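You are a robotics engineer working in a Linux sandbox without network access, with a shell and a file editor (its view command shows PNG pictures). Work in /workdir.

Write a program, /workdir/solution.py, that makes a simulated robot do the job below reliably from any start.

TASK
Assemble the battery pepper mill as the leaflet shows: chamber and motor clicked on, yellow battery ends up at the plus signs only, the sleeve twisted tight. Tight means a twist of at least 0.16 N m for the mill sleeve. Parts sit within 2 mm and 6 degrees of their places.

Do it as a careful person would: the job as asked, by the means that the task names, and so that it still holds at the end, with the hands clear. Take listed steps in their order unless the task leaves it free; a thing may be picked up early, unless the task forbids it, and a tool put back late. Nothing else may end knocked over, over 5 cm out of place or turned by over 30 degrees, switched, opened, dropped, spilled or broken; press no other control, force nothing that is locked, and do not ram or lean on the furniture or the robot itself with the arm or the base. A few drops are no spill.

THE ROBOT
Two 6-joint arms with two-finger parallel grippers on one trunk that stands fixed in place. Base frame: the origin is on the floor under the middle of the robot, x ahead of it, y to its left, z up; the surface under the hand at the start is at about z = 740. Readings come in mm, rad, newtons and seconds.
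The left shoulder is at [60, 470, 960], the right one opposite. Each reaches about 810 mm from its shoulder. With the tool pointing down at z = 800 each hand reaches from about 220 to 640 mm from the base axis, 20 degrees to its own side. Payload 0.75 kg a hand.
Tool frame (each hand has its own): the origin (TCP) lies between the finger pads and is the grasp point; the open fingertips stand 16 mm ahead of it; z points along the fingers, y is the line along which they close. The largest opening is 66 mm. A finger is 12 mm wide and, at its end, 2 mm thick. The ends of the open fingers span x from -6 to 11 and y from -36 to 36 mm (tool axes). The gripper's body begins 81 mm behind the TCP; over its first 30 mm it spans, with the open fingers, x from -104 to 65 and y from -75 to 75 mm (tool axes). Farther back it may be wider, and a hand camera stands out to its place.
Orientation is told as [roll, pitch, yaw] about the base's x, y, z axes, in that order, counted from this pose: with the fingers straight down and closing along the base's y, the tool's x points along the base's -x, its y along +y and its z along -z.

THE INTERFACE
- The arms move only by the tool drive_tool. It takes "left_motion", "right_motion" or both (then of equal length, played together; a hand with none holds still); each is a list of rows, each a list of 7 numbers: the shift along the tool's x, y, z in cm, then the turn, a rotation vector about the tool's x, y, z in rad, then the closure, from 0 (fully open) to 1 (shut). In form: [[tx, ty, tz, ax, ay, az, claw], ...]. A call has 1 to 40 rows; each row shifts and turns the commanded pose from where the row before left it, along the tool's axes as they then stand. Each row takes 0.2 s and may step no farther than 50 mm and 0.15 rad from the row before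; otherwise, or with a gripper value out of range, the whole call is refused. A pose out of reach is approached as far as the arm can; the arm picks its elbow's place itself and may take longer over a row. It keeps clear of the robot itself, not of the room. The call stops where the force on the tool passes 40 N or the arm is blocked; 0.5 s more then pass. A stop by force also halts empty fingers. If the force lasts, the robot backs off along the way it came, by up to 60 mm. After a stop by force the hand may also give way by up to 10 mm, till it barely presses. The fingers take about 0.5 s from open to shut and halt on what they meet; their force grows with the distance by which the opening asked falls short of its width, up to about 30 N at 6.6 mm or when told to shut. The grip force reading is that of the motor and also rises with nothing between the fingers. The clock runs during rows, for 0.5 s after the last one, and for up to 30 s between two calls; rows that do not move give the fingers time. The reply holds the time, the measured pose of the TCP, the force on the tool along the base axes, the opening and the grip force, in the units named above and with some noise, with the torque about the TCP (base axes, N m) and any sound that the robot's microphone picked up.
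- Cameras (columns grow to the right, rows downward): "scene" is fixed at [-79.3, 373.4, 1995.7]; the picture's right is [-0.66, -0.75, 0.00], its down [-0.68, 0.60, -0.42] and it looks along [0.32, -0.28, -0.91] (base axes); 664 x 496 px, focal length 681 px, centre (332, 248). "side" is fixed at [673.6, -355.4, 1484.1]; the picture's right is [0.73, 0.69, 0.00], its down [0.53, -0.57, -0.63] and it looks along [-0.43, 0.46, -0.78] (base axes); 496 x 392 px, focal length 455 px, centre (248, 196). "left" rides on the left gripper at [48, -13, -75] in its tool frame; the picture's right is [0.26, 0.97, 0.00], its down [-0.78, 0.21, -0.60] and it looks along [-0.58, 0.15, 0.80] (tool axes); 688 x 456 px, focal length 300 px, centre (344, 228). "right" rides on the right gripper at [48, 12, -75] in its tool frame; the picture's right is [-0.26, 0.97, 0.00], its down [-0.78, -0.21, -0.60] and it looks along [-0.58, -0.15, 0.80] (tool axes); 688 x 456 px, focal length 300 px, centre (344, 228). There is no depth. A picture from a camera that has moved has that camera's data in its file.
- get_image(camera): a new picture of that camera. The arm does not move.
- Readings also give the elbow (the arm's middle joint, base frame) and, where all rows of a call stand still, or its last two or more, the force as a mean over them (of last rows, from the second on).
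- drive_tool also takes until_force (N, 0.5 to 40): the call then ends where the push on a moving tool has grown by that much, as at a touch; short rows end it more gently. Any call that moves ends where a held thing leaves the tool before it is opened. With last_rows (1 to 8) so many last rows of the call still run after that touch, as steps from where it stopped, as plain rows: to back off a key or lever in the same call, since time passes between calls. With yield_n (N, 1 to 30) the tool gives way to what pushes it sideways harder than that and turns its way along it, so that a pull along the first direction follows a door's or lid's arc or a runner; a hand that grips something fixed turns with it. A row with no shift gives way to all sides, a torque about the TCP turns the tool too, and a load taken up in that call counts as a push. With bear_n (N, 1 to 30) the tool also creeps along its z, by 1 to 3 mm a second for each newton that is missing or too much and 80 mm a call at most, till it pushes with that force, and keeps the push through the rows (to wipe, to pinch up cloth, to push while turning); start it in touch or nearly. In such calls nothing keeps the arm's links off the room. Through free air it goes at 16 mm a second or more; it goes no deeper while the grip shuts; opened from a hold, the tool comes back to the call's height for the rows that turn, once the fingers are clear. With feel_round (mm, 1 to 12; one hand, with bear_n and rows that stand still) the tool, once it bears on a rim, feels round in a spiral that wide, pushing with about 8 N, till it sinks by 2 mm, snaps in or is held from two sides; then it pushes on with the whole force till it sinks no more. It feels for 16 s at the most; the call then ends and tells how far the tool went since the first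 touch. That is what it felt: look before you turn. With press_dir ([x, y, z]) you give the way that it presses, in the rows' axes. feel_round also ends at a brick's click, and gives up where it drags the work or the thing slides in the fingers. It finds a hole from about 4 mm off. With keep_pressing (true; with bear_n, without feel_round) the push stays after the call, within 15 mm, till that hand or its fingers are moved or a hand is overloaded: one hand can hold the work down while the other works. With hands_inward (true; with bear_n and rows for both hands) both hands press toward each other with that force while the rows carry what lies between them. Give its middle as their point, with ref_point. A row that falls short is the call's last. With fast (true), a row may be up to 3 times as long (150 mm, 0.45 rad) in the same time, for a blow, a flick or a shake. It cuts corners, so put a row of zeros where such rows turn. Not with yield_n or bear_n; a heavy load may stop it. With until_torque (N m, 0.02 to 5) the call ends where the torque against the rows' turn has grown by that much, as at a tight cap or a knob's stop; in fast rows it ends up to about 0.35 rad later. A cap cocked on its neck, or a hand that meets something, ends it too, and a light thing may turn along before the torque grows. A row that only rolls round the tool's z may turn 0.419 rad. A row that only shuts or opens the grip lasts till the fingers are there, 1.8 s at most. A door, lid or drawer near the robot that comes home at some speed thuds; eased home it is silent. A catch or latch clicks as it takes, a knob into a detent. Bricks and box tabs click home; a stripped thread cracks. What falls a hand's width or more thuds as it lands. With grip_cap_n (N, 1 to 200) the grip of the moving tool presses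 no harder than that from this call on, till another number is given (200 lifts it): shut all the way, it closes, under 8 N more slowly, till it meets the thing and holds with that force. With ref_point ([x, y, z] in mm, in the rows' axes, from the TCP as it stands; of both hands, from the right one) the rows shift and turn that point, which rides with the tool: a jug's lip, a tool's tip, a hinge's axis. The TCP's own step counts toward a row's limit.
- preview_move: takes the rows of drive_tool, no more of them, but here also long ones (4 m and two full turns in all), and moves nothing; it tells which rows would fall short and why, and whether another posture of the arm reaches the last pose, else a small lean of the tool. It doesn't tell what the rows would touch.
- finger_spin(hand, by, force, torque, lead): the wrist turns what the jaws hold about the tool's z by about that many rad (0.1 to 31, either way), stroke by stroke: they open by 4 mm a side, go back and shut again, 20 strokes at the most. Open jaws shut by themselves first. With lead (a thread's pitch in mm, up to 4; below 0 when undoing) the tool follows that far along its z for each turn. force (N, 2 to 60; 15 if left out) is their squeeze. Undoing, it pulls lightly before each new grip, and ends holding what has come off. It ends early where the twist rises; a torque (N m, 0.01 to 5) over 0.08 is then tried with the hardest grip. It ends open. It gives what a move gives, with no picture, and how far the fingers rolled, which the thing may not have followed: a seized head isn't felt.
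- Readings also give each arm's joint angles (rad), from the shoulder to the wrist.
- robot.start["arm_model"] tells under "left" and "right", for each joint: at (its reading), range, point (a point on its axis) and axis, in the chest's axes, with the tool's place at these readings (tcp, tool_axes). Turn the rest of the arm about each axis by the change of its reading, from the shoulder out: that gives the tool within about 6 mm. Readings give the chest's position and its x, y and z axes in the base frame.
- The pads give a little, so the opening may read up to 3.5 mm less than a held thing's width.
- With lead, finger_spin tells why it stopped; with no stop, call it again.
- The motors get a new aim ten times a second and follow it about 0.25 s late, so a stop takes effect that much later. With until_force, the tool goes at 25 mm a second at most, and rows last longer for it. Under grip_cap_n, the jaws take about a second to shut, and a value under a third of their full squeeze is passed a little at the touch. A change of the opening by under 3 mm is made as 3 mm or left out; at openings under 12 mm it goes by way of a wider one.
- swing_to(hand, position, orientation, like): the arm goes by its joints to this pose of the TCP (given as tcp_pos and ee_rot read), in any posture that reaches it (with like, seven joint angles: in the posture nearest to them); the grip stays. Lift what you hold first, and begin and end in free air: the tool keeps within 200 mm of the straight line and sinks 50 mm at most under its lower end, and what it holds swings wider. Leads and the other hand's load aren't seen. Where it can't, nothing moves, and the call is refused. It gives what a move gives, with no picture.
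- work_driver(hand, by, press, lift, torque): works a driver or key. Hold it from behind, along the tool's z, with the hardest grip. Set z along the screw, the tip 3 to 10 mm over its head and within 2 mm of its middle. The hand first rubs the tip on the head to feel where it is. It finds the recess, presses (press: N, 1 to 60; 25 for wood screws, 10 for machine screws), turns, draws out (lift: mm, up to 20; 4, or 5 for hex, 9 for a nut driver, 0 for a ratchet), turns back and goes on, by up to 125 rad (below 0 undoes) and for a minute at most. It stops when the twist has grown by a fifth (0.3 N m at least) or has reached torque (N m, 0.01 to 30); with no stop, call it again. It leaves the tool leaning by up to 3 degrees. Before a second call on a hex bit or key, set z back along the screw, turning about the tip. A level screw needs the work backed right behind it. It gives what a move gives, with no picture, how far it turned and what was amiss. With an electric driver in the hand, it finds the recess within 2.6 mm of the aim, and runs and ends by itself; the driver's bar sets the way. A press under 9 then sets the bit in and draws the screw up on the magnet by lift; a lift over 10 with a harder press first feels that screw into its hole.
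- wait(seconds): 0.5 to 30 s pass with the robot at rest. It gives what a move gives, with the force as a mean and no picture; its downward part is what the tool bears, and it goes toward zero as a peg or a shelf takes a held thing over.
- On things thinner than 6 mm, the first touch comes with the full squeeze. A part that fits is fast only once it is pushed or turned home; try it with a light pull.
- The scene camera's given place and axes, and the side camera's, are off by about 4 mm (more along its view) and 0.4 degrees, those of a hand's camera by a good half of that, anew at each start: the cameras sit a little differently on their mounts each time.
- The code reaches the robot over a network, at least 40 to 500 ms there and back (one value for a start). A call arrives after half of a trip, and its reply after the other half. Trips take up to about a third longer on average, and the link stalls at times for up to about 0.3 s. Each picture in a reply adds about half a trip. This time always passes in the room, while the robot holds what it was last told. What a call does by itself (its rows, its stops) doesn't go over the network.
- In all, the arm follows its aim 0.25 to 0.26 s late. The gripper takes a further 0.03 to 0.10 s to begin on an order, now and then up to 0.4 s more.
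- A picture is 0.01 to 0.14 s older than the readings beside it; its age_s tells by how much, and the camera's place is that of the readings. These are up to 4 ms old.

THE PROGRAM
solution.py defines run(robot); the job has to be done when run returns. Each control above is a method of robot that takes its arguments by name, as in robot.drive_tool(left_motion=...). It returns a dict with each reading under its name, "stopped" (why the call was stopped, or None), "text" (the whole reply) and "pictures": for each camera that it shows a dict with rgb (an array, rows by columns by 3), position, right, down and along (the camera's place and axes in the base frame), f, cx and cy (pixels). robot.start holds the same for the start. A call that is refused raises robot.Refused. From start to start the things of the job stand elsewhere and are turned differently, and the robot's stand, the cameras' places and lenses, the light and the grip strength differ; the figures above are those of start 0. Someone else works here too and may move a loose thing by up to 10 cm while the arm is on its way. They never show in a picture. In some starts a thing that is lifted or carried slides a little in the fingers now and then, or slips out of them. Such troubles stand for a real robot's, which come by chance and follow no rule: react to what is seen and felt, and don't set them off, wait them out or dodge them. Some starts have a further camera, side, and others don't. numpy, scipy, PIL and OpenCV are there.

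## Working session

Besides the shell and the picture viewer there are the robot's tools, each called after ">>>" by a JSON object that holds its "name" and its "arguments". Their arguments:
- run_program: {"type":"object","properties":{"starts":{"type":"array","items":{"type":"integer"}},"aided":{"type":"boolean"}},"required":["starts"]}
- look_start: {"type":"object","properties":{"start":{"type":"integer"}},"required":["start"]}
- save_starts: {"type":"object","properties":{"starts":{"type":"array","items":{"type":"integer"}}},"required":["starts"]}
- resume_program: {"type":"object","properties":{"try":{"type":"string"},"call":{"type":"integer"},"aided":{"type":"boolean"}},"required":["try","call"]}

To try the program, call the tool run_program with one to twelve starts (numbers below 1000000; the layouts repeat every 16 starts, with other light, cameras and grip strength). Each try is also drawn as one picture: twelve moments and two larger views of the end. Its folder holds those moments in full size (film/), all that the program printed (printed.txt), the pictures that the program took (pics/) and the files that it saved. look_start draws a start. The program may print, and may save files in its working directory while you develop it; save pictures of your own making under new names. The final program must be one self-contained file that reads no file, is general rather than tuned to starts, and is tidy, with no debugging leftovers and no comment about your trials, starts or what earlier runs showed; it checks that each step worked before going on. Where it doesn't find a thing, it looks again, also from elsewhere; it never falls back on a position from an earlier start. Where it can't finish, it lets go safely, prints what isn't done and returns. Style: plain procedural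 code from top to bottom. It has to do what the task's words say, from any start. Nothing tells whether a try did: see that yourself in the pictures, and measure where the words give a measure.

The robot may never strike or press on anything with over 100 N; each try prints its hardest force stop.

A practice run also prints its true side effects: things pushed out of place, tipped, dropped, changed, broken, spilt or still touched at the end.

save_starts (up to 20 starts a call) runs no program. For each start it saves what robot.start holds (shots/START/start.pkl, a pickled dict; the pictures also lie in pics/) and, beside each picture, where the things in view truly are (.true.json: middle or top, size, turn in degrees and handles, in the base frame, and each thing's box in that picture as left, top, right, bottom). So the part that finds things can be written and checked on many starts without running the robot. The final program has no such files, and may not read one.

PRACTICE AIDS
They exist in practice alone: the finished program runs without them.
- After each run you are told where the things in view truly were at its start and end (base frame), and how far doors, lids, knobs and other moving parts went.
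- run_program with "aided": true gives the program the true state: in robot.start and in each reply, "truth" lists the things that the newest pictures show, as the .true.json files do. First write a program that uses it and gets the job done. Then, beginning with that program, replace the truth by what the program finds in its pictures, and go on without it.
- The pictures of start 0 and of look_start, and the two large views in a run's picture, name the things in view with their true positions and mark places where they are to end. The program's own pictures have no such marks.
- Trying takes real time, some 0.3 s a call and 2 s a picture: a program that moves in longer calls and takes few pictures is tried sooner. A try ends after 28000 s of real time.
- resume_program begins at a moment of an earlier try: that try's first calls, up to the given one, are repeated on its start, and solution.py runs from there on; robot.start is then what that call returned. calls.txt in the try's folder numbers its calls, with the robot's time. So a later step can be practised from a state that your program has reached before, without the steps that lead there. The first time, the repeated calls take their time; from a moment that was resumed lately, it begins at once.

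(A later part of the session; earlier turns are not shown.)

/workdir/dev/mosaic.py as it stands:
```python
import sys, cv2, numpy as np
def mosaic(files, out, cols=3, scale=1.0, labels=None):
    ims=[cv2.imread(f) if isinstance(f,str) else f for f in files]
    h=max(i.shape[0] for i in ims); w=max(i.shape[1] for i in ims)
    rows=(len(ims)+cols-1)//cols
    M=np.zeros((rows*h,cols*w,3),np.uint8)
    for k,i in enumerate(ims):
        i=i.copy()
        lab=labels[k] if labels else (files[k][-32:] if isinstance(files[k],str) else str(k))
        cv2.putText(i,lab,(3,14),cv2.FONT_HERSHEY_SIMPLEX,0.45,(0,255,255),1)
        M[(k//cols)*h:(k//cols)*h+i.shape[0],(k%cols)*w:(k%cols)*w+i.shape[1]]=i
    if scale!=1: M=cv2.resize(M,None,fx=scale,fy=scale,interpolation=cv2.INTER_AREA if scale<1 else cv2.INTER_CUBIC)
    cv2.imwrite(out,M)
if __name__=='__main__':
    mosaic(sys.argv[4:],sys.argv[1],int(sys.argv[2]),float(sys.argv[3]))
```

View /workdir/dev/m1.png

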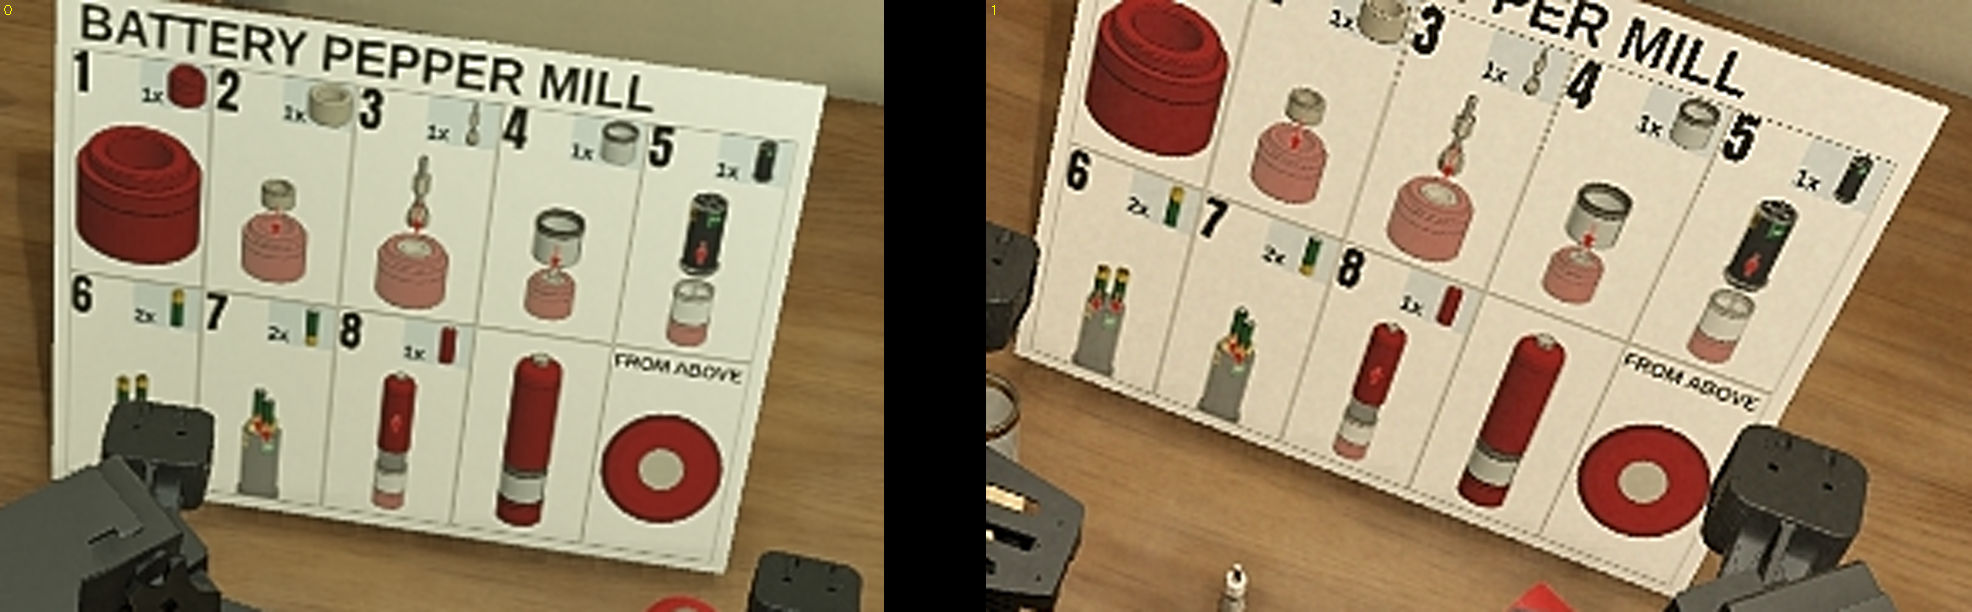

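View /workdir/dev/m2.png

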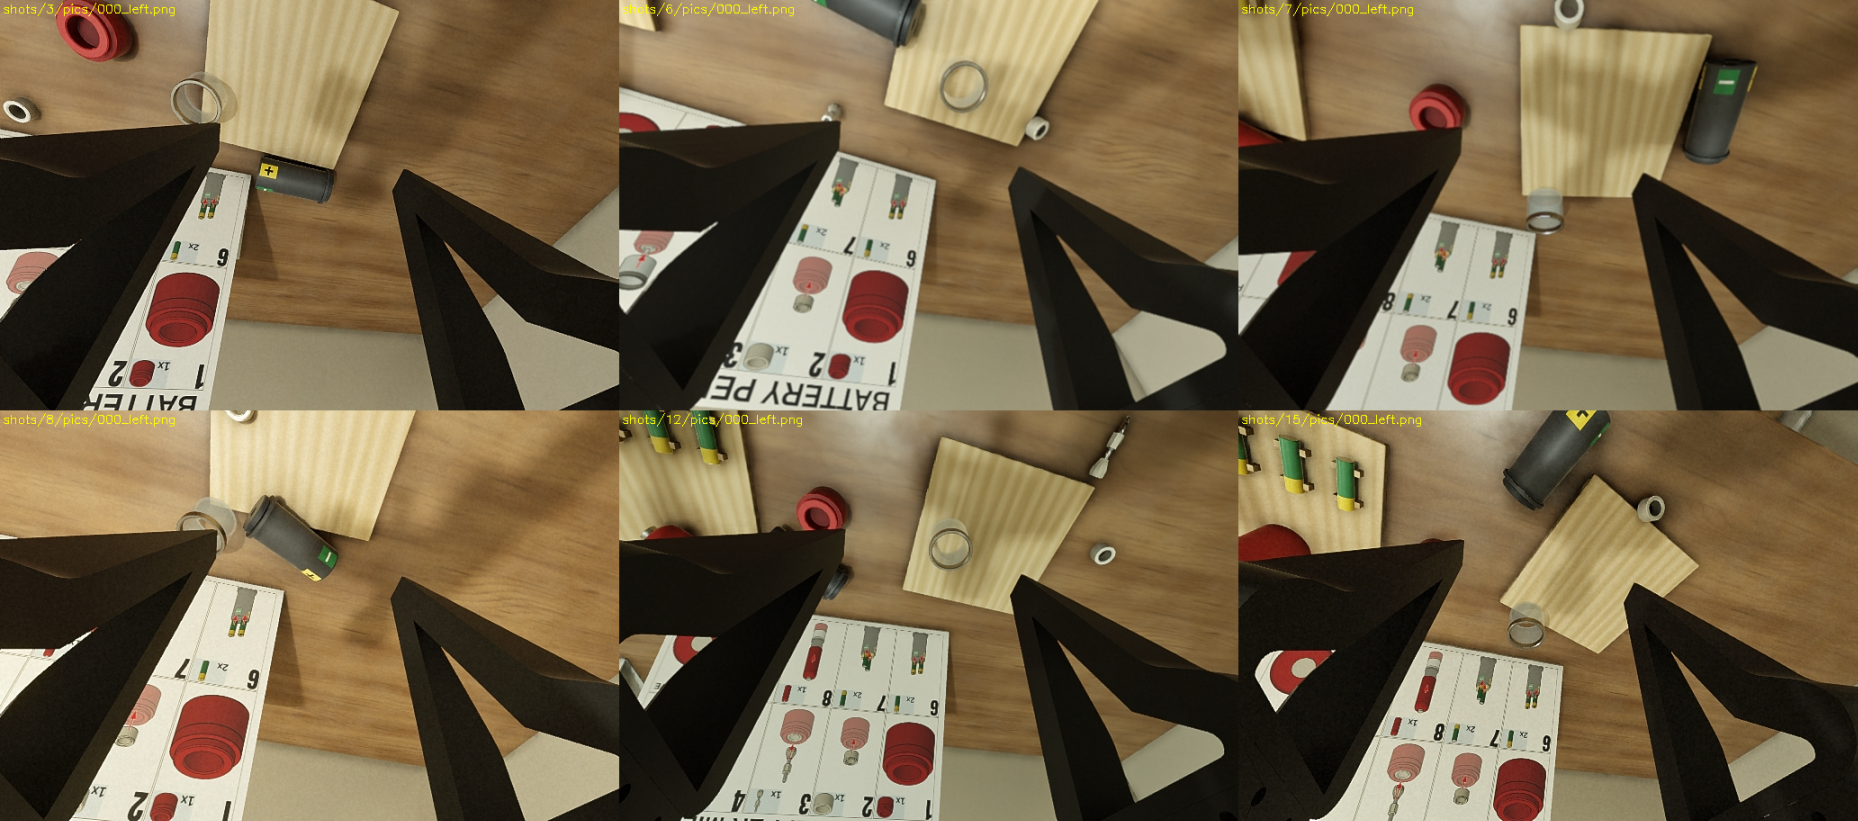

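```bash
cd /workdir; cat > dev/base0.py <<'E'
import time, pickle
import numpy as np
import cv2
from scipy.spatial.transform import Rotation as Rot
np.set_printoptions(precision=2, suppress=True, linewidth=200)
DOWN = np.diag([-1.0, 1.0, -1.0])
class S: pass
def rpy(r,p,y): return Rot.from_euler('xyz',[r,p,y]).as_matrix()@DOWN
def pose(h):
    return np.array(S.last[h+'_tcp_pos']), rpy(*S.last[h+'_ee_rot'])
LOG=[]
def note(r):
    S.last=r; LOG.append({k:v for k,v in r.items()}); return r
def rows_to(p0,R0,p1,R1,claw,step=45,turn=0.14):
    rv=Rot.from_matrix(R0.T@R1).as_rotvec()
    n=int(max(1,np.ceil(np.linalg.norm(p1-p0)/step),np.ceil(np.linalg.norm(rv)/turn)))
    rows=[]
    for i in range(n):
        R=R0@Rot.from_rotvec(rv*i/n).as_matrix()
        rows.append([*(R.T@(p1-p0)/n/10),*(rv/n),claw])
    return [[float(x) for x in r] for r in rows]
def move(h,p,R,claw=0,**kw):
    p0,R0=S.cmd[h]
    p=np.array(p,float)
    rows=rows_to(p0,R0,p,R,claw)
    t=time.time()
    r=note(S.robot.drive_tool(**{h+'_motion':rows},**kw))
    S.cmd[h]=(p,R)
    pm,Rm=pose(h)
    print(h,'cmd',p,'err',pm-p,np.degrees(Rot.from_matrix(Rm@R.T).as_rotvec()),'F',r[h+'_ft_force'],'stop',r['stopped'],'pics',list(r.get('pictures',{})),'dt %.2f'%(time.time()-t),'t',r['t'])
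    return r
def look(c):
    t=time.time()
    r=S.robot.get_image(camera=c); LOG.append(r); print('look',c,'%.2f'%(time.time()-t)); return r
def init(robot):
    S.robot=robot; note(robot.start); S.cmd={h:pose(h) for h in ('left','right')}
def aim(h,target,dist,R):
    pic=S.robot.start['pictures'][h]; p,R0=np.array(S.robot.start[h+'_tcp_pos']),rpy(*S.robot.start[h+'_ee_rot'])
    c=R0.T@(np.array(pic['position'])-p); a=R0.T@np.array(pic['along'])
    return np.array(target)-R@(c+a*dist)
E
cat > dev/e1.py <<'E'
def run(robot):
    init(robot)
    print(robot.start['truth'])
    print([m for m in dir(robot) if not m.startswith('_')])
    r=move('left',[369,196,950],rpy(0,0,0)); print(r['text']); print(r.keys())
    r=move('left',[369,196,950],rpy(0,0,0))
    r=move('left',[369,196,950],rpy(0,0,0))
    r=look('left'); print(r['text']); print(r.keys())
    move('left',[371,133,830],rpy(0,0,0)); look('left')
    move('left',[394,264,840],rpy(0,0,0)); look('left')
    move('left',[425,332,800],rpy(0,0,0)); look('left')
    move('left',[425,332,860],rpy(0,0,0))
    move('left',[440,98,860],rpy(0,0,0))
    move('left',[440,98,825],rpy(0,0,0)); look('left')
    move('left',[440,98,900],rpy(0,0,0))
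    move('left',[269,162,900],rpy(0,0,0)); look('left')
    move('left',[269,162,830],rpy(0,0,-0.5)); look('left')
    move('left',[400,142,960],rpy(0,0,0))
    move('left',[450,200,920],rpy(0,-0.5,0)); look('left')
    move('left',[450,100,920],rpy(0,-0.5,0)); look('left')
    pickle.dump(LOG,open('log.pkl','wb'))
E
cat dev/base0.py dev/e1.py > solution.py
```

```text
(no output)
```

>>> {"name": "run_program", "arguments": {"starts": [0], "aided": true}}

```text
start 0: the program ran to its end; ended at 20 s after 24 calls; force stops 0; side effects: none; picture: runs/003_start0/film.png
truly, at the start (base frame, mm): mill foot middle [371.0, 133.0, 760.0], turned -82.0 degrees; burr ring middle [425.0, 332.0, 758.0], turned 138.0 degrees; burr shaft middle [440.0, 98.0, 769.0], turned -61.0 degrees; battery middle [305.0, -5.0, 757.0], turned -95.0 degrees; battery middle [301.0, -51.0, 757.0], turned -95.0 degrees; battery middle [296.0, -97.0, 757.0], turned -95.0 degrees; battery middle [292.0, -143.0, 757.0], turned -95.0 degrees; pepper chamber middle [394.0, 264.0, 772.0], turned -75.0 degrees; motor unit middle [269.0, 162.0, 764.0], turned 60.0 degrees; mill sleeve middle [430.0, -88.0, 776.0], turned -155.0 degrees; grinder parts board middle [343.0, 349.0, 745.0], turned -109.0 degrees; battery parts board middle [348.0, -78.0, 749.0], turned -95.0 degrees; leaflet middle [635.0, 142.0, 873.0], turned -87.0 degrees; milk chocolate middle [295.0, -355.0, 748.0], turned -87.0 degrees; mint chocolate middle [220.0, -355.0, 748.0], turned -93.0 degrees; marshmallow pack middle [380.0, -352.0, 752.0], turned -94.0 degrees
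truly, at the end (base frame, mm): mill foot middle [371.0, 133.0, 760.0], turned -82.0 degrees; burr ring middle [425.0, 332.0, 758.0], turned 138.0 degrees; burr shaft middle [440.0, 98.0, 769.0], turned -61.0 degrees; battery middle [305.0, -5.0, 757.0], turned -95.0 degrees; battery middle [301.0, -51.0, 757.0], turned -95.0 degrees; battery middle [296.0, -97.0, 757.0], turned -95.0 degrees; battery middle [292.0, -143.0, 757.0], turned -95.0 degrees; pepper chamber middle [394.0, 264.0, 772.0], turned -75.0 degrees; motor unit middle [269.0, 162.0, 764.0], turned 60.0 degrees; mill sleeve middle [430.0, -88.0, 776.0], turned -155.0 degrees; leaflet middle [635.0, 142.0, 873.0], turned -87.0 degrees; battery parts board middle [348.0, -78.0, 749.0], turned -95.0 degrees; grinder parts board middle [343.0, 349.0, 745.0], turned -109.0 degrees; milk chocolate middle [295.0, -355.0, 748.0], turned -87.0 degrees; mint chocolate middle [220.0, -355.0, 748.0], turned -93.0 degrees; marshmallow pack middle [380.0, -352.0, 752.0], turned -94.0 degrees
, 1.075]
right_elbow: [148.0, -305.7, 1202.9]
left joints allow a turn about the tool's z of: [3.665, -2.269]
chest position: [-0.1, -0.0, 959.9]
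chest axes: [[1.0, 0.0, 0.0], [0.0, 1.0, 0.0], [0.0, 0.0, 1.0]]
dict_keys(['stopped', 'text', 't', 'left_tcp_pos', 'left_ee_rot', 'left_ft_force', 'left_moment', 'left_width', 'left_gripper_force', 'left_joint angles', 'left_elbow', 'right_tcp_pos', 'right_ee_rot', 'right_ft_force', 'right_moment', 'right_width', 'right_gripper_force', 'right_joint angles', 'right_elbow', "left joints allow a turn about the tool's z of", 'chest position', 'chest axes', 'truth', 'pictures'])
left cmd [369. 196. 950.] err [ 1.9 -1.6  8.6] [-0.52 -0.63 -0.06] F [1.8, -1.4, 5.2] stop None pics [] dt 0.46 t 1.8
left cmd [369. 196. 950.] err [ 1.7 -1.6  8.3] [-0.52 -0.63 -0.06] F [2.0, -0.2, 4.8] stop None pics [] dt 0.53 t 2.6
look left 0.74
taken
dict_keys(['stopped', 'text', 'taken', 'truth', 'pictures'])
left cmd [371. 133. 830.] err [-1.9  2.6  5.9] [ 0.17  0.06 -0.  ] F [-7.2, 9.0, 1.6] stop None pics [] dt 1.22 t 4.1
look left 0.61
left cmd [394. 264. 840.] err [-3.1 -3.4 -7.9] [ 0.63  1.03 -0.12] F [9.1, -6.9, -3.0] stop None pics [] dt 0.83 t 5.5
look left 0.68
left cmd [425. 332. 800.] err [ 3.3 -4.2  5.7] [-0.52 -0.57 -0.12] F [3.2, -1.6, 4.6] stop None pics [] dt 0.58 t 6.6
look left 0.61
left cmd [425. 332. 860.] err [ -4.3  -0.2 -12.3] [ 0.23  1.6  -0.12] F [-2.1, 0.2, -6.7] stop None pics [] dt 0.61 t 7.8
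left cmd [440.  98. 860.] err [0.3 0.7 2.6] [-0.06 -0.11 -0.11] F [-12.1, 11.8, -0.6] stop None pics [] dt 1.51 t 9.6
left cmd [440.  98. 825.] err [ 2.9 -2.5 10.2] [-0.4  -0.4  -0.12] F [2.7, -3.8, 3.4] stop None pics [] dt 0.48 t 10.5
look left 0.54
left cmd [440.  98. 900.] err [ -1.5   2.1 -21.1] [ 1.49  1.6  -0.14] F [-0.8, 2.1, -5.9] stop None pics [] dt 0.94 t 11.6
left cmd [269. 162. 900.] err [ 2.  -1.3 -5.1] [ 0.97  0.46 -0.  ] F [7.2, -8.9, -1.3] stop None pics [] dt 1.19 t 13.2
look left 0.55
left cmd [269. 162. 830.] err [ 2.5 -2.1  7.5] [-0.64 -0.57  0.06] F [1.3, -2.9, 4.0] stop None pics [] dt 0.84 t 14.9
look left 0.54
left cmd [400. 142. 960.] err [-1.9  1.1  3.2] [-0.29 -0.06 -0.63] F [-9.4, 9.9, -4.2] stop None pics [] dt 1.02 t 16.8
left cmd [450. 200. 920.] err [ -2.7  -0.7 -10.2] [0.61 1.43 0.21] F [8.8, -9.8, -2.1] stop None pics [] dt 1.05 t 18.2
look left 0.52
left cmd [450. 100. 920.] err [-1.1  1.1  4.1] [-0.1  -0.06 -0.05] F [-7.7, 10.6, -0.5] stop None pics [] dt 1.01 t 19.6
look left 0.53
```

```bash
cd /workdir; ls -R runs/003_start0 | head -70; head -c 3500 runs/003_start0/printed.txt | cut -c1-700; cat runs/003_start0/calls.txt | head; python3 dev/mosaic.py dev/m1.png 3 1 $(ls runs/003_start0/pics/*left.png | tail -8)
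```

```text
runs/003_start0:
calls.txt
film
film.png
log.pkl
pics
printed.txt
solution.py

runs/003_start0/film:
00_0s.png
01_0s.png
02_5s.png
03_5s.png
04_5s.png
05_11s.png
06_11s.png
07_17s.png
08_17s.png
09_17s.png
10_20s.png
11_20s.png

runs/003_start0/pics:
000_left.json
000_left.png
000_right.json
000_right.png
000_scene.json
000_scene.png
000_side.json
000_side.png
004_left.json
004_left.png
006_left.json
006_left.png
009_left.json
009_left.png
011_left.json
011_left.png
015_left.json
015_left.png
019_left.json
019_left.png
021_left.json
021_left.png
025_left.json
025_left.png
027_left.json
027_left.png
[{'name': 'mill foot', 'centre': [371.0, 133.0, 760.0], 'size': [52.0, 52.0, 41.0], 'yaw': -82.0, 'tilt': 0, 'foot_top_z': [740.0, 781.0]}, {'name': 'burr ring', 'centre': [425.0, 332.0, 758.0], 'size': [26.0, 26.0, 16.0], 'yaw': 138.0, 'tilt': 0, 'foot_top_z': [750.0, 766.0]}, {'name': 'burr shaft', 'centre': [440.0, 98.0, 769.0], 'size': [16.0, 16.0, 58.0], 'yaw': -61.0, 'tilt': 0, 'foot_top_z': [740.0, 798.0]}, {'name': 'battery', 'centre': [305.0, -5.0, 757.0], 'size': [14.0, 14.0, 50.0], 'yaw': -95.0, 'tilt': 90, 'foot_top_z': [749.0, 765.0]}, {'name': 'battery', 'centre': [301.0, -51.0, 757.0], 'size': [14.0, 14.0, 50.0], 'yaw': -95.0, 'tilt': 90, 'foot_top_z': [749.0, 765.0]}, {'name'
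['Refused', 'start']
left cmd [369. 196. 950.] err [ 1.9 -1.5  9.8] [-0.52 -0.63 -0.06] F [2.3, -1.6, 4.9] stop None pics [] dt 0.74 t 1.0
t: 1.0
left_tcp_pos: [370.9, 194.5, 959.8]
left_ee_rot: [-0.009, -0.011, -0.001]
left_ft_force: [2.3, -1.6, 4.9]
left_moment: [0.17, 0.19, -0.03]
left_width: 66.1
left_gripper_force: 0.0
left_joint angles: [0.724, 0.22, 0.0, 1.621, 0.0, 1.286, 0.723]
left_elbow: [152.0, 388.0, 1239.8]
right_tcp_pos: [286.1, -47.1, 1055.1]
right_ee_rot: [-0.009, 0.007, 0.003]
right_ft_force: [4.2, 9.1, 5.8]
right_moment: [-0.31, 0.08, -0.01]
right_width: 66.1
right_gripper_force: 0.1
right_joint angles: [1.079, 0.459, 0.0, 0.937, 0.002, 1.758, 1.075]
right_elbow: [148.0, -305.7, 1202.9]
left joints allow a turn about the tool's z of: [3.665, -2.269]
chest position: [-0.1, -0.0, 959.9]
chest axes: [[1.0, 0.0, 0.0], [0.0, 1.0, 0.0], [0.0, 0.0, 1.0]]
dict_keys(['stopped', 'text', 't', 'left_tcp_pos', 'left_ee_rot', 'left_ft_force', 'left_moment', 'left_width', 'left_gripper_force', 'left_joint angles', 'left_elbow', 'right_tcp_pos', 'right_ee_rot', 'right_ft_force', 'right_moment', 'right_width', 'right_gripper_force', 'right_joint angles', 'right_elbow', "left joints allow a turn abou
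1 1.0 s drive_tool
2 1.8 s drive_tool
3 2.6 s drive_tool
4 2.7 s get_image
5 4.1 s drive_tool
6 4.2 s get_image
7 5.5 s drive_tool
8 5.6 s get_image
9 6.6 s drive_tool
10 6.7 s get_image
```

View /workdir/dev/m1.png

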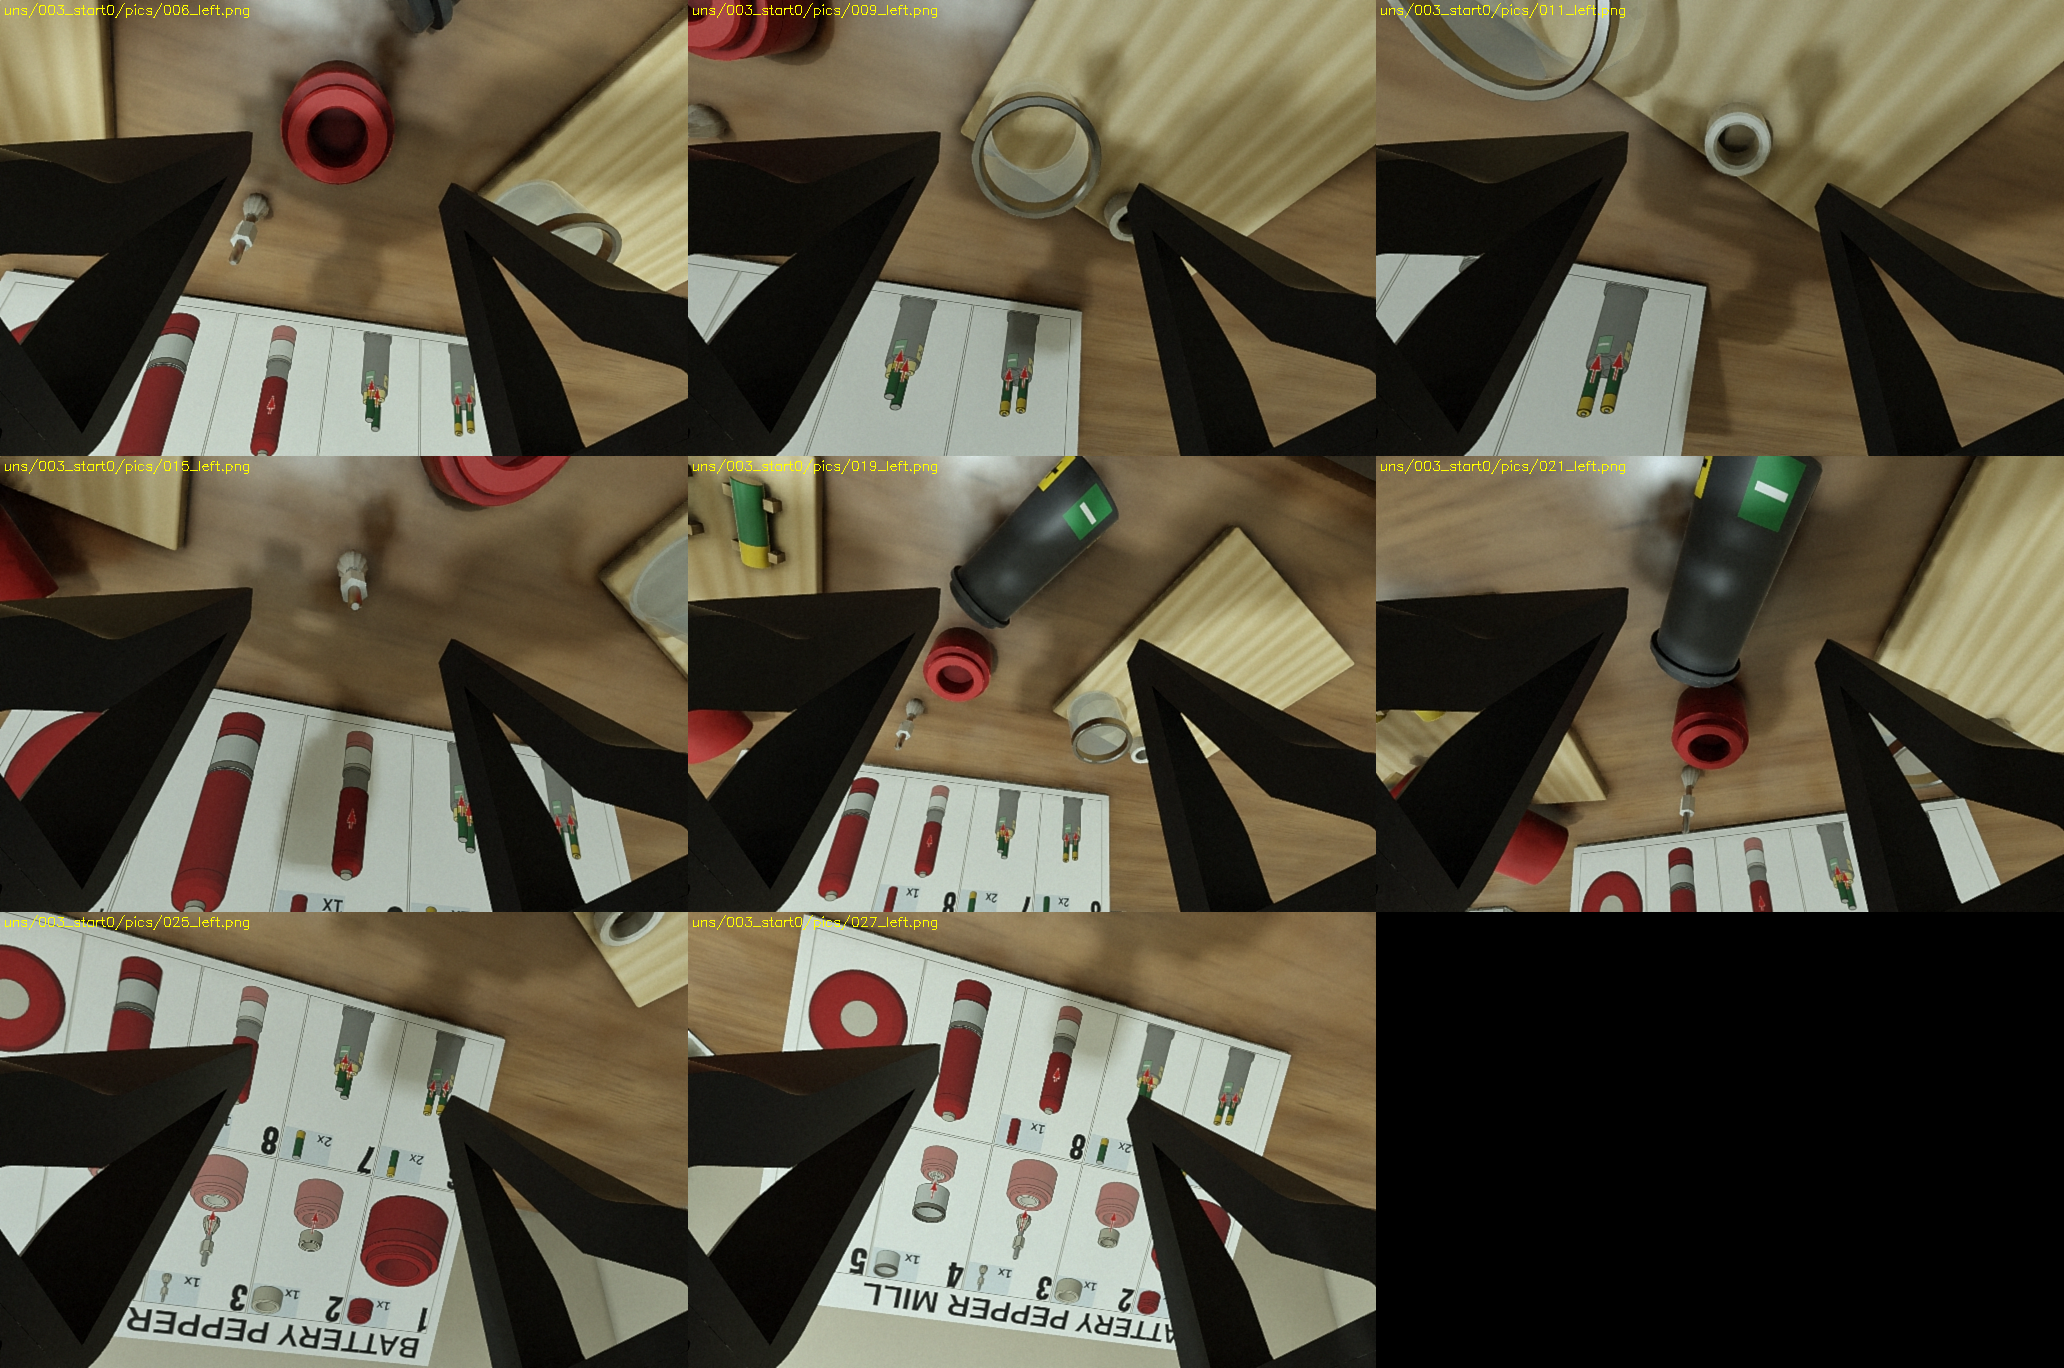

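```bash
cd /workdir; cat > dev/kin.py <<'E'
import numpy as np
from scipy.spatial.transform import Rotation as Rot
DOWN = np.diag([-1.0, 1.0, -1.0])
SHOULDER = {'left': np.array([60.0, 470.0, 960.0]), 'right': np.array([60.0, -470.0, 960.0])}
WAIST_SIGN = {'left': -1.0, 'right': 1.0}
UPPER = np.array([59.55, 0.0, 300.0]); FORE = 300.0; HAND = 199.75
LIM = np.array([[-3.05433, 3.05433], [-1.81514, 1.22173], [0.03491, 3.10669], [-3.05433, 3.05433], [-1.8326, 2.19911], [-3.05433, 3.05433]])
def rx(a): c,s=np.cos(a),np.sin(a); return np.array([[1,0,0],[0,c,-s],[0,s,c]])
def ry(a): c,s=np.cos(a),np.sin(a); return np.array([[c,0,s],[0,1,0],[-s,0,c]])
def rz(a): c,s=np.cos(a),np.sin(a); return np.array([[c,-s,0],[s,c,0],[0,0,1]])
def rpy(r,p,y): return rz(y)@ry(p)@rx(r)@DOWN
def fk(h,q,full=False):
    s=WAIST_SIGN[h]
    R1=rz(s*q[0]); R2=R1@ry(q[1]); elbow=SHOULDER[h]+R2@UPPER
    R3=R2@ry(q[2]); wrist=elbow+R3[:,2]*FORE
    R4=R3@rz(s*q[3]); R5=R4@ry(q[4]); R=R5@rz(s*q[5]); p=wrist+R[:,2]*HAND
    if not full: return p,R
    axes=np.array([[0,0,s],R1[:,1],R1[:,1],s*R3[:,2],R4[:,1],s*R[:,2]])
    pts=np.array([SHOULDER[h],SHOULDER[h],elbow,wrist,wrist,wrist])
    return p,R,axes,pts
def jac(h,q):
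    p,R,axes,pts=fk(h,q,True)
    return np.vstack([np.cross(axes,p-pts).T,axes.T])
def ik(h,p,R,near=None):
    s=WAIST_SIGN[h]; w=p-R[:,2]*HAND-SHOULDER[h]
    yaw=np.arctan2(w[1],w[0]); r=np.hypot(w[0],w[1]); d=np.hypot(r,w[2]); L=np.linalg.norm(UPPER); off=np.arctan2(UPPER[0],UPPER[2])
    c=(d*d-L*L-FORE*FORE)/(2*L*FORE)
    if abs(c)>1: return None
    bend=np.arccos(c); up=np.arctan2(r,w[2])-np.arctan2(FORE*np.sin(bend),L+FORE*np.cos(bend))
    q1,q2=up-off,bend+off
    M=(rz(yaw)@ry(q1+q2)).T@R
    b=np.arccos(np.clip(M[2,2],-1,1)); a=np.arctan2(M[1,2],M[0,2]); g=np.arctan2(M[2,1],-M[2,0])
    wrap=lambda x:(x+np.pi)%(2*np.pi)-np.pi
    sols=[np.array([s*yaw,q1,q2,s*a,b,s*g]),np.array([s*yaw,q1,q2,s*wrap(a+np.pi),-b,s*wrap(g+np.pi)])]
    if near is None: return sols
    return min(sols,key=lambda q:np.abs(q-near).sum())
def joints(r,h): return np.array(r[h+'_joint angles'])[[0,1,3,4,5,6]]
E
python3 - <<'E'
import sys,pickle; sys.path.insert(0,'dev')
from kin import *
np.set_printoptions(precision=3,suppress=True,linewidth=200)
L=pickle.load(open('runs/003_start0/log.pkl','rb'))
for r in L:
    if 't' not in r: continue
    for h in ['left']+(['right'] if r is L[0] else []):
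        q=joints(r,h); p,R=fk(h,q); Rm=rpy(*r[h+'_ee_rot'])
        print(h,p-r[h+'_tcp_pos'],Rot.from_matrix(R.T@Rm).as_rotvec(), ik(h,np.array(r[h+'_tcp_pos']),Rm,q)-q)
for s in range(4):
    d=pickle.load(open(f'shots/{s}/start.pkl','rb'))
    for h in ['left','right']:
        m=d['arm_model'][h]; q=np.array(m['at'])[[0,1,3,4,5,6]]; p,R,ax,pts=fk(h,q,True)
        pic=d['pictures'][h]; Rc=np.array([pic['right'],pic['down'],pic['along']]).T
        print(h,p-[0,0,960]-m['tcp'],np.abs(ax-np.array(m['axis'])[[0,1,3,4,5,6]]).max(), R.T@(pic['position']-p),(R.T@Rc).T.ravel(),pic['f'],pic['rgb'].shape)
E
```

```text
left [-0.118 -0.07   0.003] [ 0.001 -0.002 -0.001] [ 0.    -0.001  0.001 -0.001 -0.002  0.001]
right [-0.413 -0.2    0.089] [ 0.    -0.001  0.001] [-0.     0.001 -0.002 -0.001  0.     0.001]
left [0.462 0.203 0.167] [-0.001 -0.     0.   ] [ 0.001 -0.     0.001 -0.001 -0.     0.001]
left [-0.482  0.03  -0.622] [ 0.001 -0.002 -0.002] [-0.    -0.001 -0.001 -0.001 -0.001  0.002]
left [-0.282  0.03  -0.322] [ 0.001 -0.002 -0.002] [-0.    -0.001  0.001 -0.001 -0.002  0.002]
left [ 0.195  0.255 -0.123] [ 0.001 -0.003 -0.   ] [ 0.001 -0.001  0.002 -0.002 -0.003  0.002]
left [ 0.027 -0.298  0.305] [-0.001 -0.    -0.001] [ 0.     0.001  0.    -0.002 -0.     0.002]
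left [-0.578 -0.236 -0.105] [ 0.001 -0.002 -0.002] [-0.001 -0.    -0.    -0.    -0.002  0.001]
left [-0.158  0.029  0.091] [ 0.     0.    -0.001] [-0.     0.001 -0.001  0.     0.     0.   ]
left [-0.368  0.138 -0.147] [-0.001 -0.002 -0.   ] [ 0.001  0.001 -0.002 -0.003  0.001  0.002]
left [-0.102 -0.419 -0.119] [-0.     0.001 -0.002] [-0.001 -0.     0.     0.     0.001  0.001]
left [0.421 0.26  0.29 ] [0.    0.001 0.   ] [0.001 0.    0.    0.001 0.    0.   ]
left [-0.405  0.286 -0.14 ] [ 0.001 -0.001 -0.001] [-0.     0.    -0.001 -0.    -0.001  0.001]
left [-0.514  0.111 -0.099] [ 0.    -0.001 -0.001] [-0.001  0.    -0.001 -0.001 -0.001  0.001]
left [-0.212  0.022 -0.068] [0.001 0.    0.   ] [-0.001  0.    -0.     0.001 -0.    -0.001]
left [ 0.343 -0.719  0.675] [-0.002 -0.     0.   ] [-0.    -0.     0.003 -0.003 -0.001  0.003]
left [-0.229 -0.174 -0.338] [-0.001 -0.001 -0.001] [ 0.     0.    -0.001 -0.002  0.001  0.002]
left [-0.121  0.014  0.001] 4.6378266067348406e-05 [ 46.719 -12.559 -74.435] [ 0.256  0.967  0.001 -0.775  0.206 -0.598 -0.578  0.153  0.802] 299.5 (456, 688, 3)
right [-0.073 -0.057  0.017] 9.518782377698765e-05 [ 47.699  14.23  -74.184] [-0.257  0.966  0.    -0.775 -0.206 -0.598 -0.578 -0.154  0.802] 299.5 (456, 688, 3)
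left [-0.062 -0.036  0.012] 0.000106326794896642 [ 47.623 -12.004 -74.69 ] [ 0.257  0.966  0.001 -0.775  0.207 -0.597 -0.577  0.152  0.802] 299.5 (456, 688, 3)
right [-0.137  0.028  0.014] 5.908394943210382e-05 [ 48.491  12.882 -74.604] [-0.257  0.966  0.    -0.775 -0.206 -0.598 -0.578 -0.154  0.802] 299.5 (456, 688, 3)
left [-0.091  0.006 -0.062] 8.810986622623251e-05 [ 48.363 -12.157 -74.57 ] [ 0.257  0.966 -0.    -0.774  0.206 -0.598 -0.578  0.154  0.801] 299.5 (456, 688, 3)
right [-0.126  0.042 -0.051] 5.747315008142184e-05 [ 48.027  11.736 -74.535] [-0.256  0.967 -0.001 -0.775 -0.206 -0.598 -0.578 -0.152  0.802] 299.5 (456, 688, 3)
left [-0.07  -0.061 -0.013] 9.83731486231959e-05 [ 48.068 -11.907 -74.5  ] [ 0.257  0.966 -0.    -0.775  0.206 -0.598 -0.578  0.154  0.802] 299.5 (456, 688, 3)
right [-0.035 -0.038  0.005] 0.00010566662493904921 [ 48.405  12.12  -74.52 ] [-0.257  0.967 -0.001 -0.775 -0.206 -0.598 -0.578 -0.153  0.802] 299.5 (456, 688, 3)
```

```bash
cd /workdir; cat > dev/base1.py <<'E'
import time, pickle, cv2
np.set_printoptions(precision=3, suppress=True, linewidth=200)
class S: pass
LOG=[]
def pose(h): return np.array(S.last[h+'_tcp_pos']), rpy(*S.last[h+'_ee_rot'])
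def qread(h): return ik(h,*pose(h),joints(S.last,h))
def note(r,**kw):
    S.last=r; d={k:v for k,v in r.items() if k not in('pictures','text')}; d['cmd']={h:S.q[h].copy() for h in S.q}; d.update(kw); LOG.append(d); return r
def rows_q(h,q0,q1,claw,n=1):
    while True:
        P=[fk(h,q0+(q1-q0)*i/n) for i in range(n+1)]
        rows=[[*(Ra.T@(pb-pa)/10),*Rot.from_matrix(Ra.T@Rb).as_rotvec(),claw] for (pa,Ra),(pb,Rb) in zip(P,P[1:])]
        a=np.array(rows)
        if np.linalg.norm(a[:,:3],axis=1).max()<4.8 and np.linalg.norm(a[:,3:6],axis=1).max()<0.145 and np.abs(q1-q0).max()/n<0.2: return a.tolist()
        n+=1
def moveq(h,q,claw=0,n=1,hold=0,**kw):
    rows=rows_q(h,S.q[h],q,claw,n)+[[0,0,0,0,0,0,claw]]*hold
    S.q[h]=np.array(q)
    for i in range(0,len(rows),40): r=note(S.robot.drive_tool(**{h+'_motion':rows[i:i+40]},**kw),hand=h)
    if r['stopped']: print('STOP',r['stopped'])
    return r
def move(h,p,R,claw=0,**kw):
    return moveq(h,ik(h,np.array(p,float),R,S.q[h]),claw,**kw)
def look(c):
    r=S.robot.get_image(camera=c); LOG.append({'pic':r['pictures'][c],'cam':c,'truth':r.get('truth'),'last':LOG[-1] if 'pic' not in LOG[-1] else LOG[-1]['last']}); return r['pictures'][c]
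def init(robot):
    S.robot=robot; S.last=robot.start; S.q={h:qread(h) for h in ('left','right')}; note(robot.start)
def okq(q): return q is not None and (q>LIM[:,0]+0.1).all() and (q<LIM[:,1]-0.1).all()
def tool(az,el,roll):
    return rz(az)@ry(-(np.pi/2-el))@DOWN@rz(roll)
E
cat > dev/e2.py <<'E'
def run(robot):
    init(robot)
    rng=np.random.default_rng(1)
    for h,o in (('left','right'),('right','left')):
        s=1 if h=='left' else -1
        move(o,[250,-s*400,1050],rpy(0,0,0))
        for p,R in (([350,s*150,950],rpy(0,0,0)),([400,0,980],tool(-s*0.9,0.0,np.pi*0.8*s))):
            move(h,p,R)
            q0=S.q[h].copy()
            for k in list(range(1,8))+list(range(6,-8,-1))+list(range(-6,1)):
                moveq(h,q0+k*0.012); LOG[-1]['ramp']=k
        move(h,[350,s*150,1000],rpy(0,0,0))
        n=0
        while n<36:
            el=rng.choice([1.57,1.57,1.2,0.8,0.4,0.05]); az=-s*rng.uniform(0.1,1.3); roll=rng.uniform(-2.7,2.7) if el>1 else rng.choice([-1,1])*rng.uniform(2.2,2.9)
            R=tool(az,el,roll)
            p=np.array([rng.uniform(280,470),s*rng.uniform(-50,300),rng.uniform(900,1000) if el>1 else rng.uniform(960,1020)])
            q=ik(h,p,R,np.array([0,0,0,0,1,0]))
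            if not okq(q) or q[2]<0.4 or abs(q[4])<0.2: continue
            if min(fk(h,S.q[h]+(q-S.q[h])*t)[0][2] for t in np.linspace(0,1,10))<890: continue
            if max(fk(h,S.q[h]+(q-S.q[h])*t)[0][0] for t in np.linspace(0,1,10))>500: continue
            moveq(h,q,hold=1); print(h,p,q,qread(h)-q); look(h); n+=1
        move(h,[350,s*150,1000],rpy(0,0,0))
    pickle.dump(LOG,open('log.pkl','wb'))
E
cat dev/kin.py dev/base1.py dev/e2.py > solution.py
```

```text
(no output)
```

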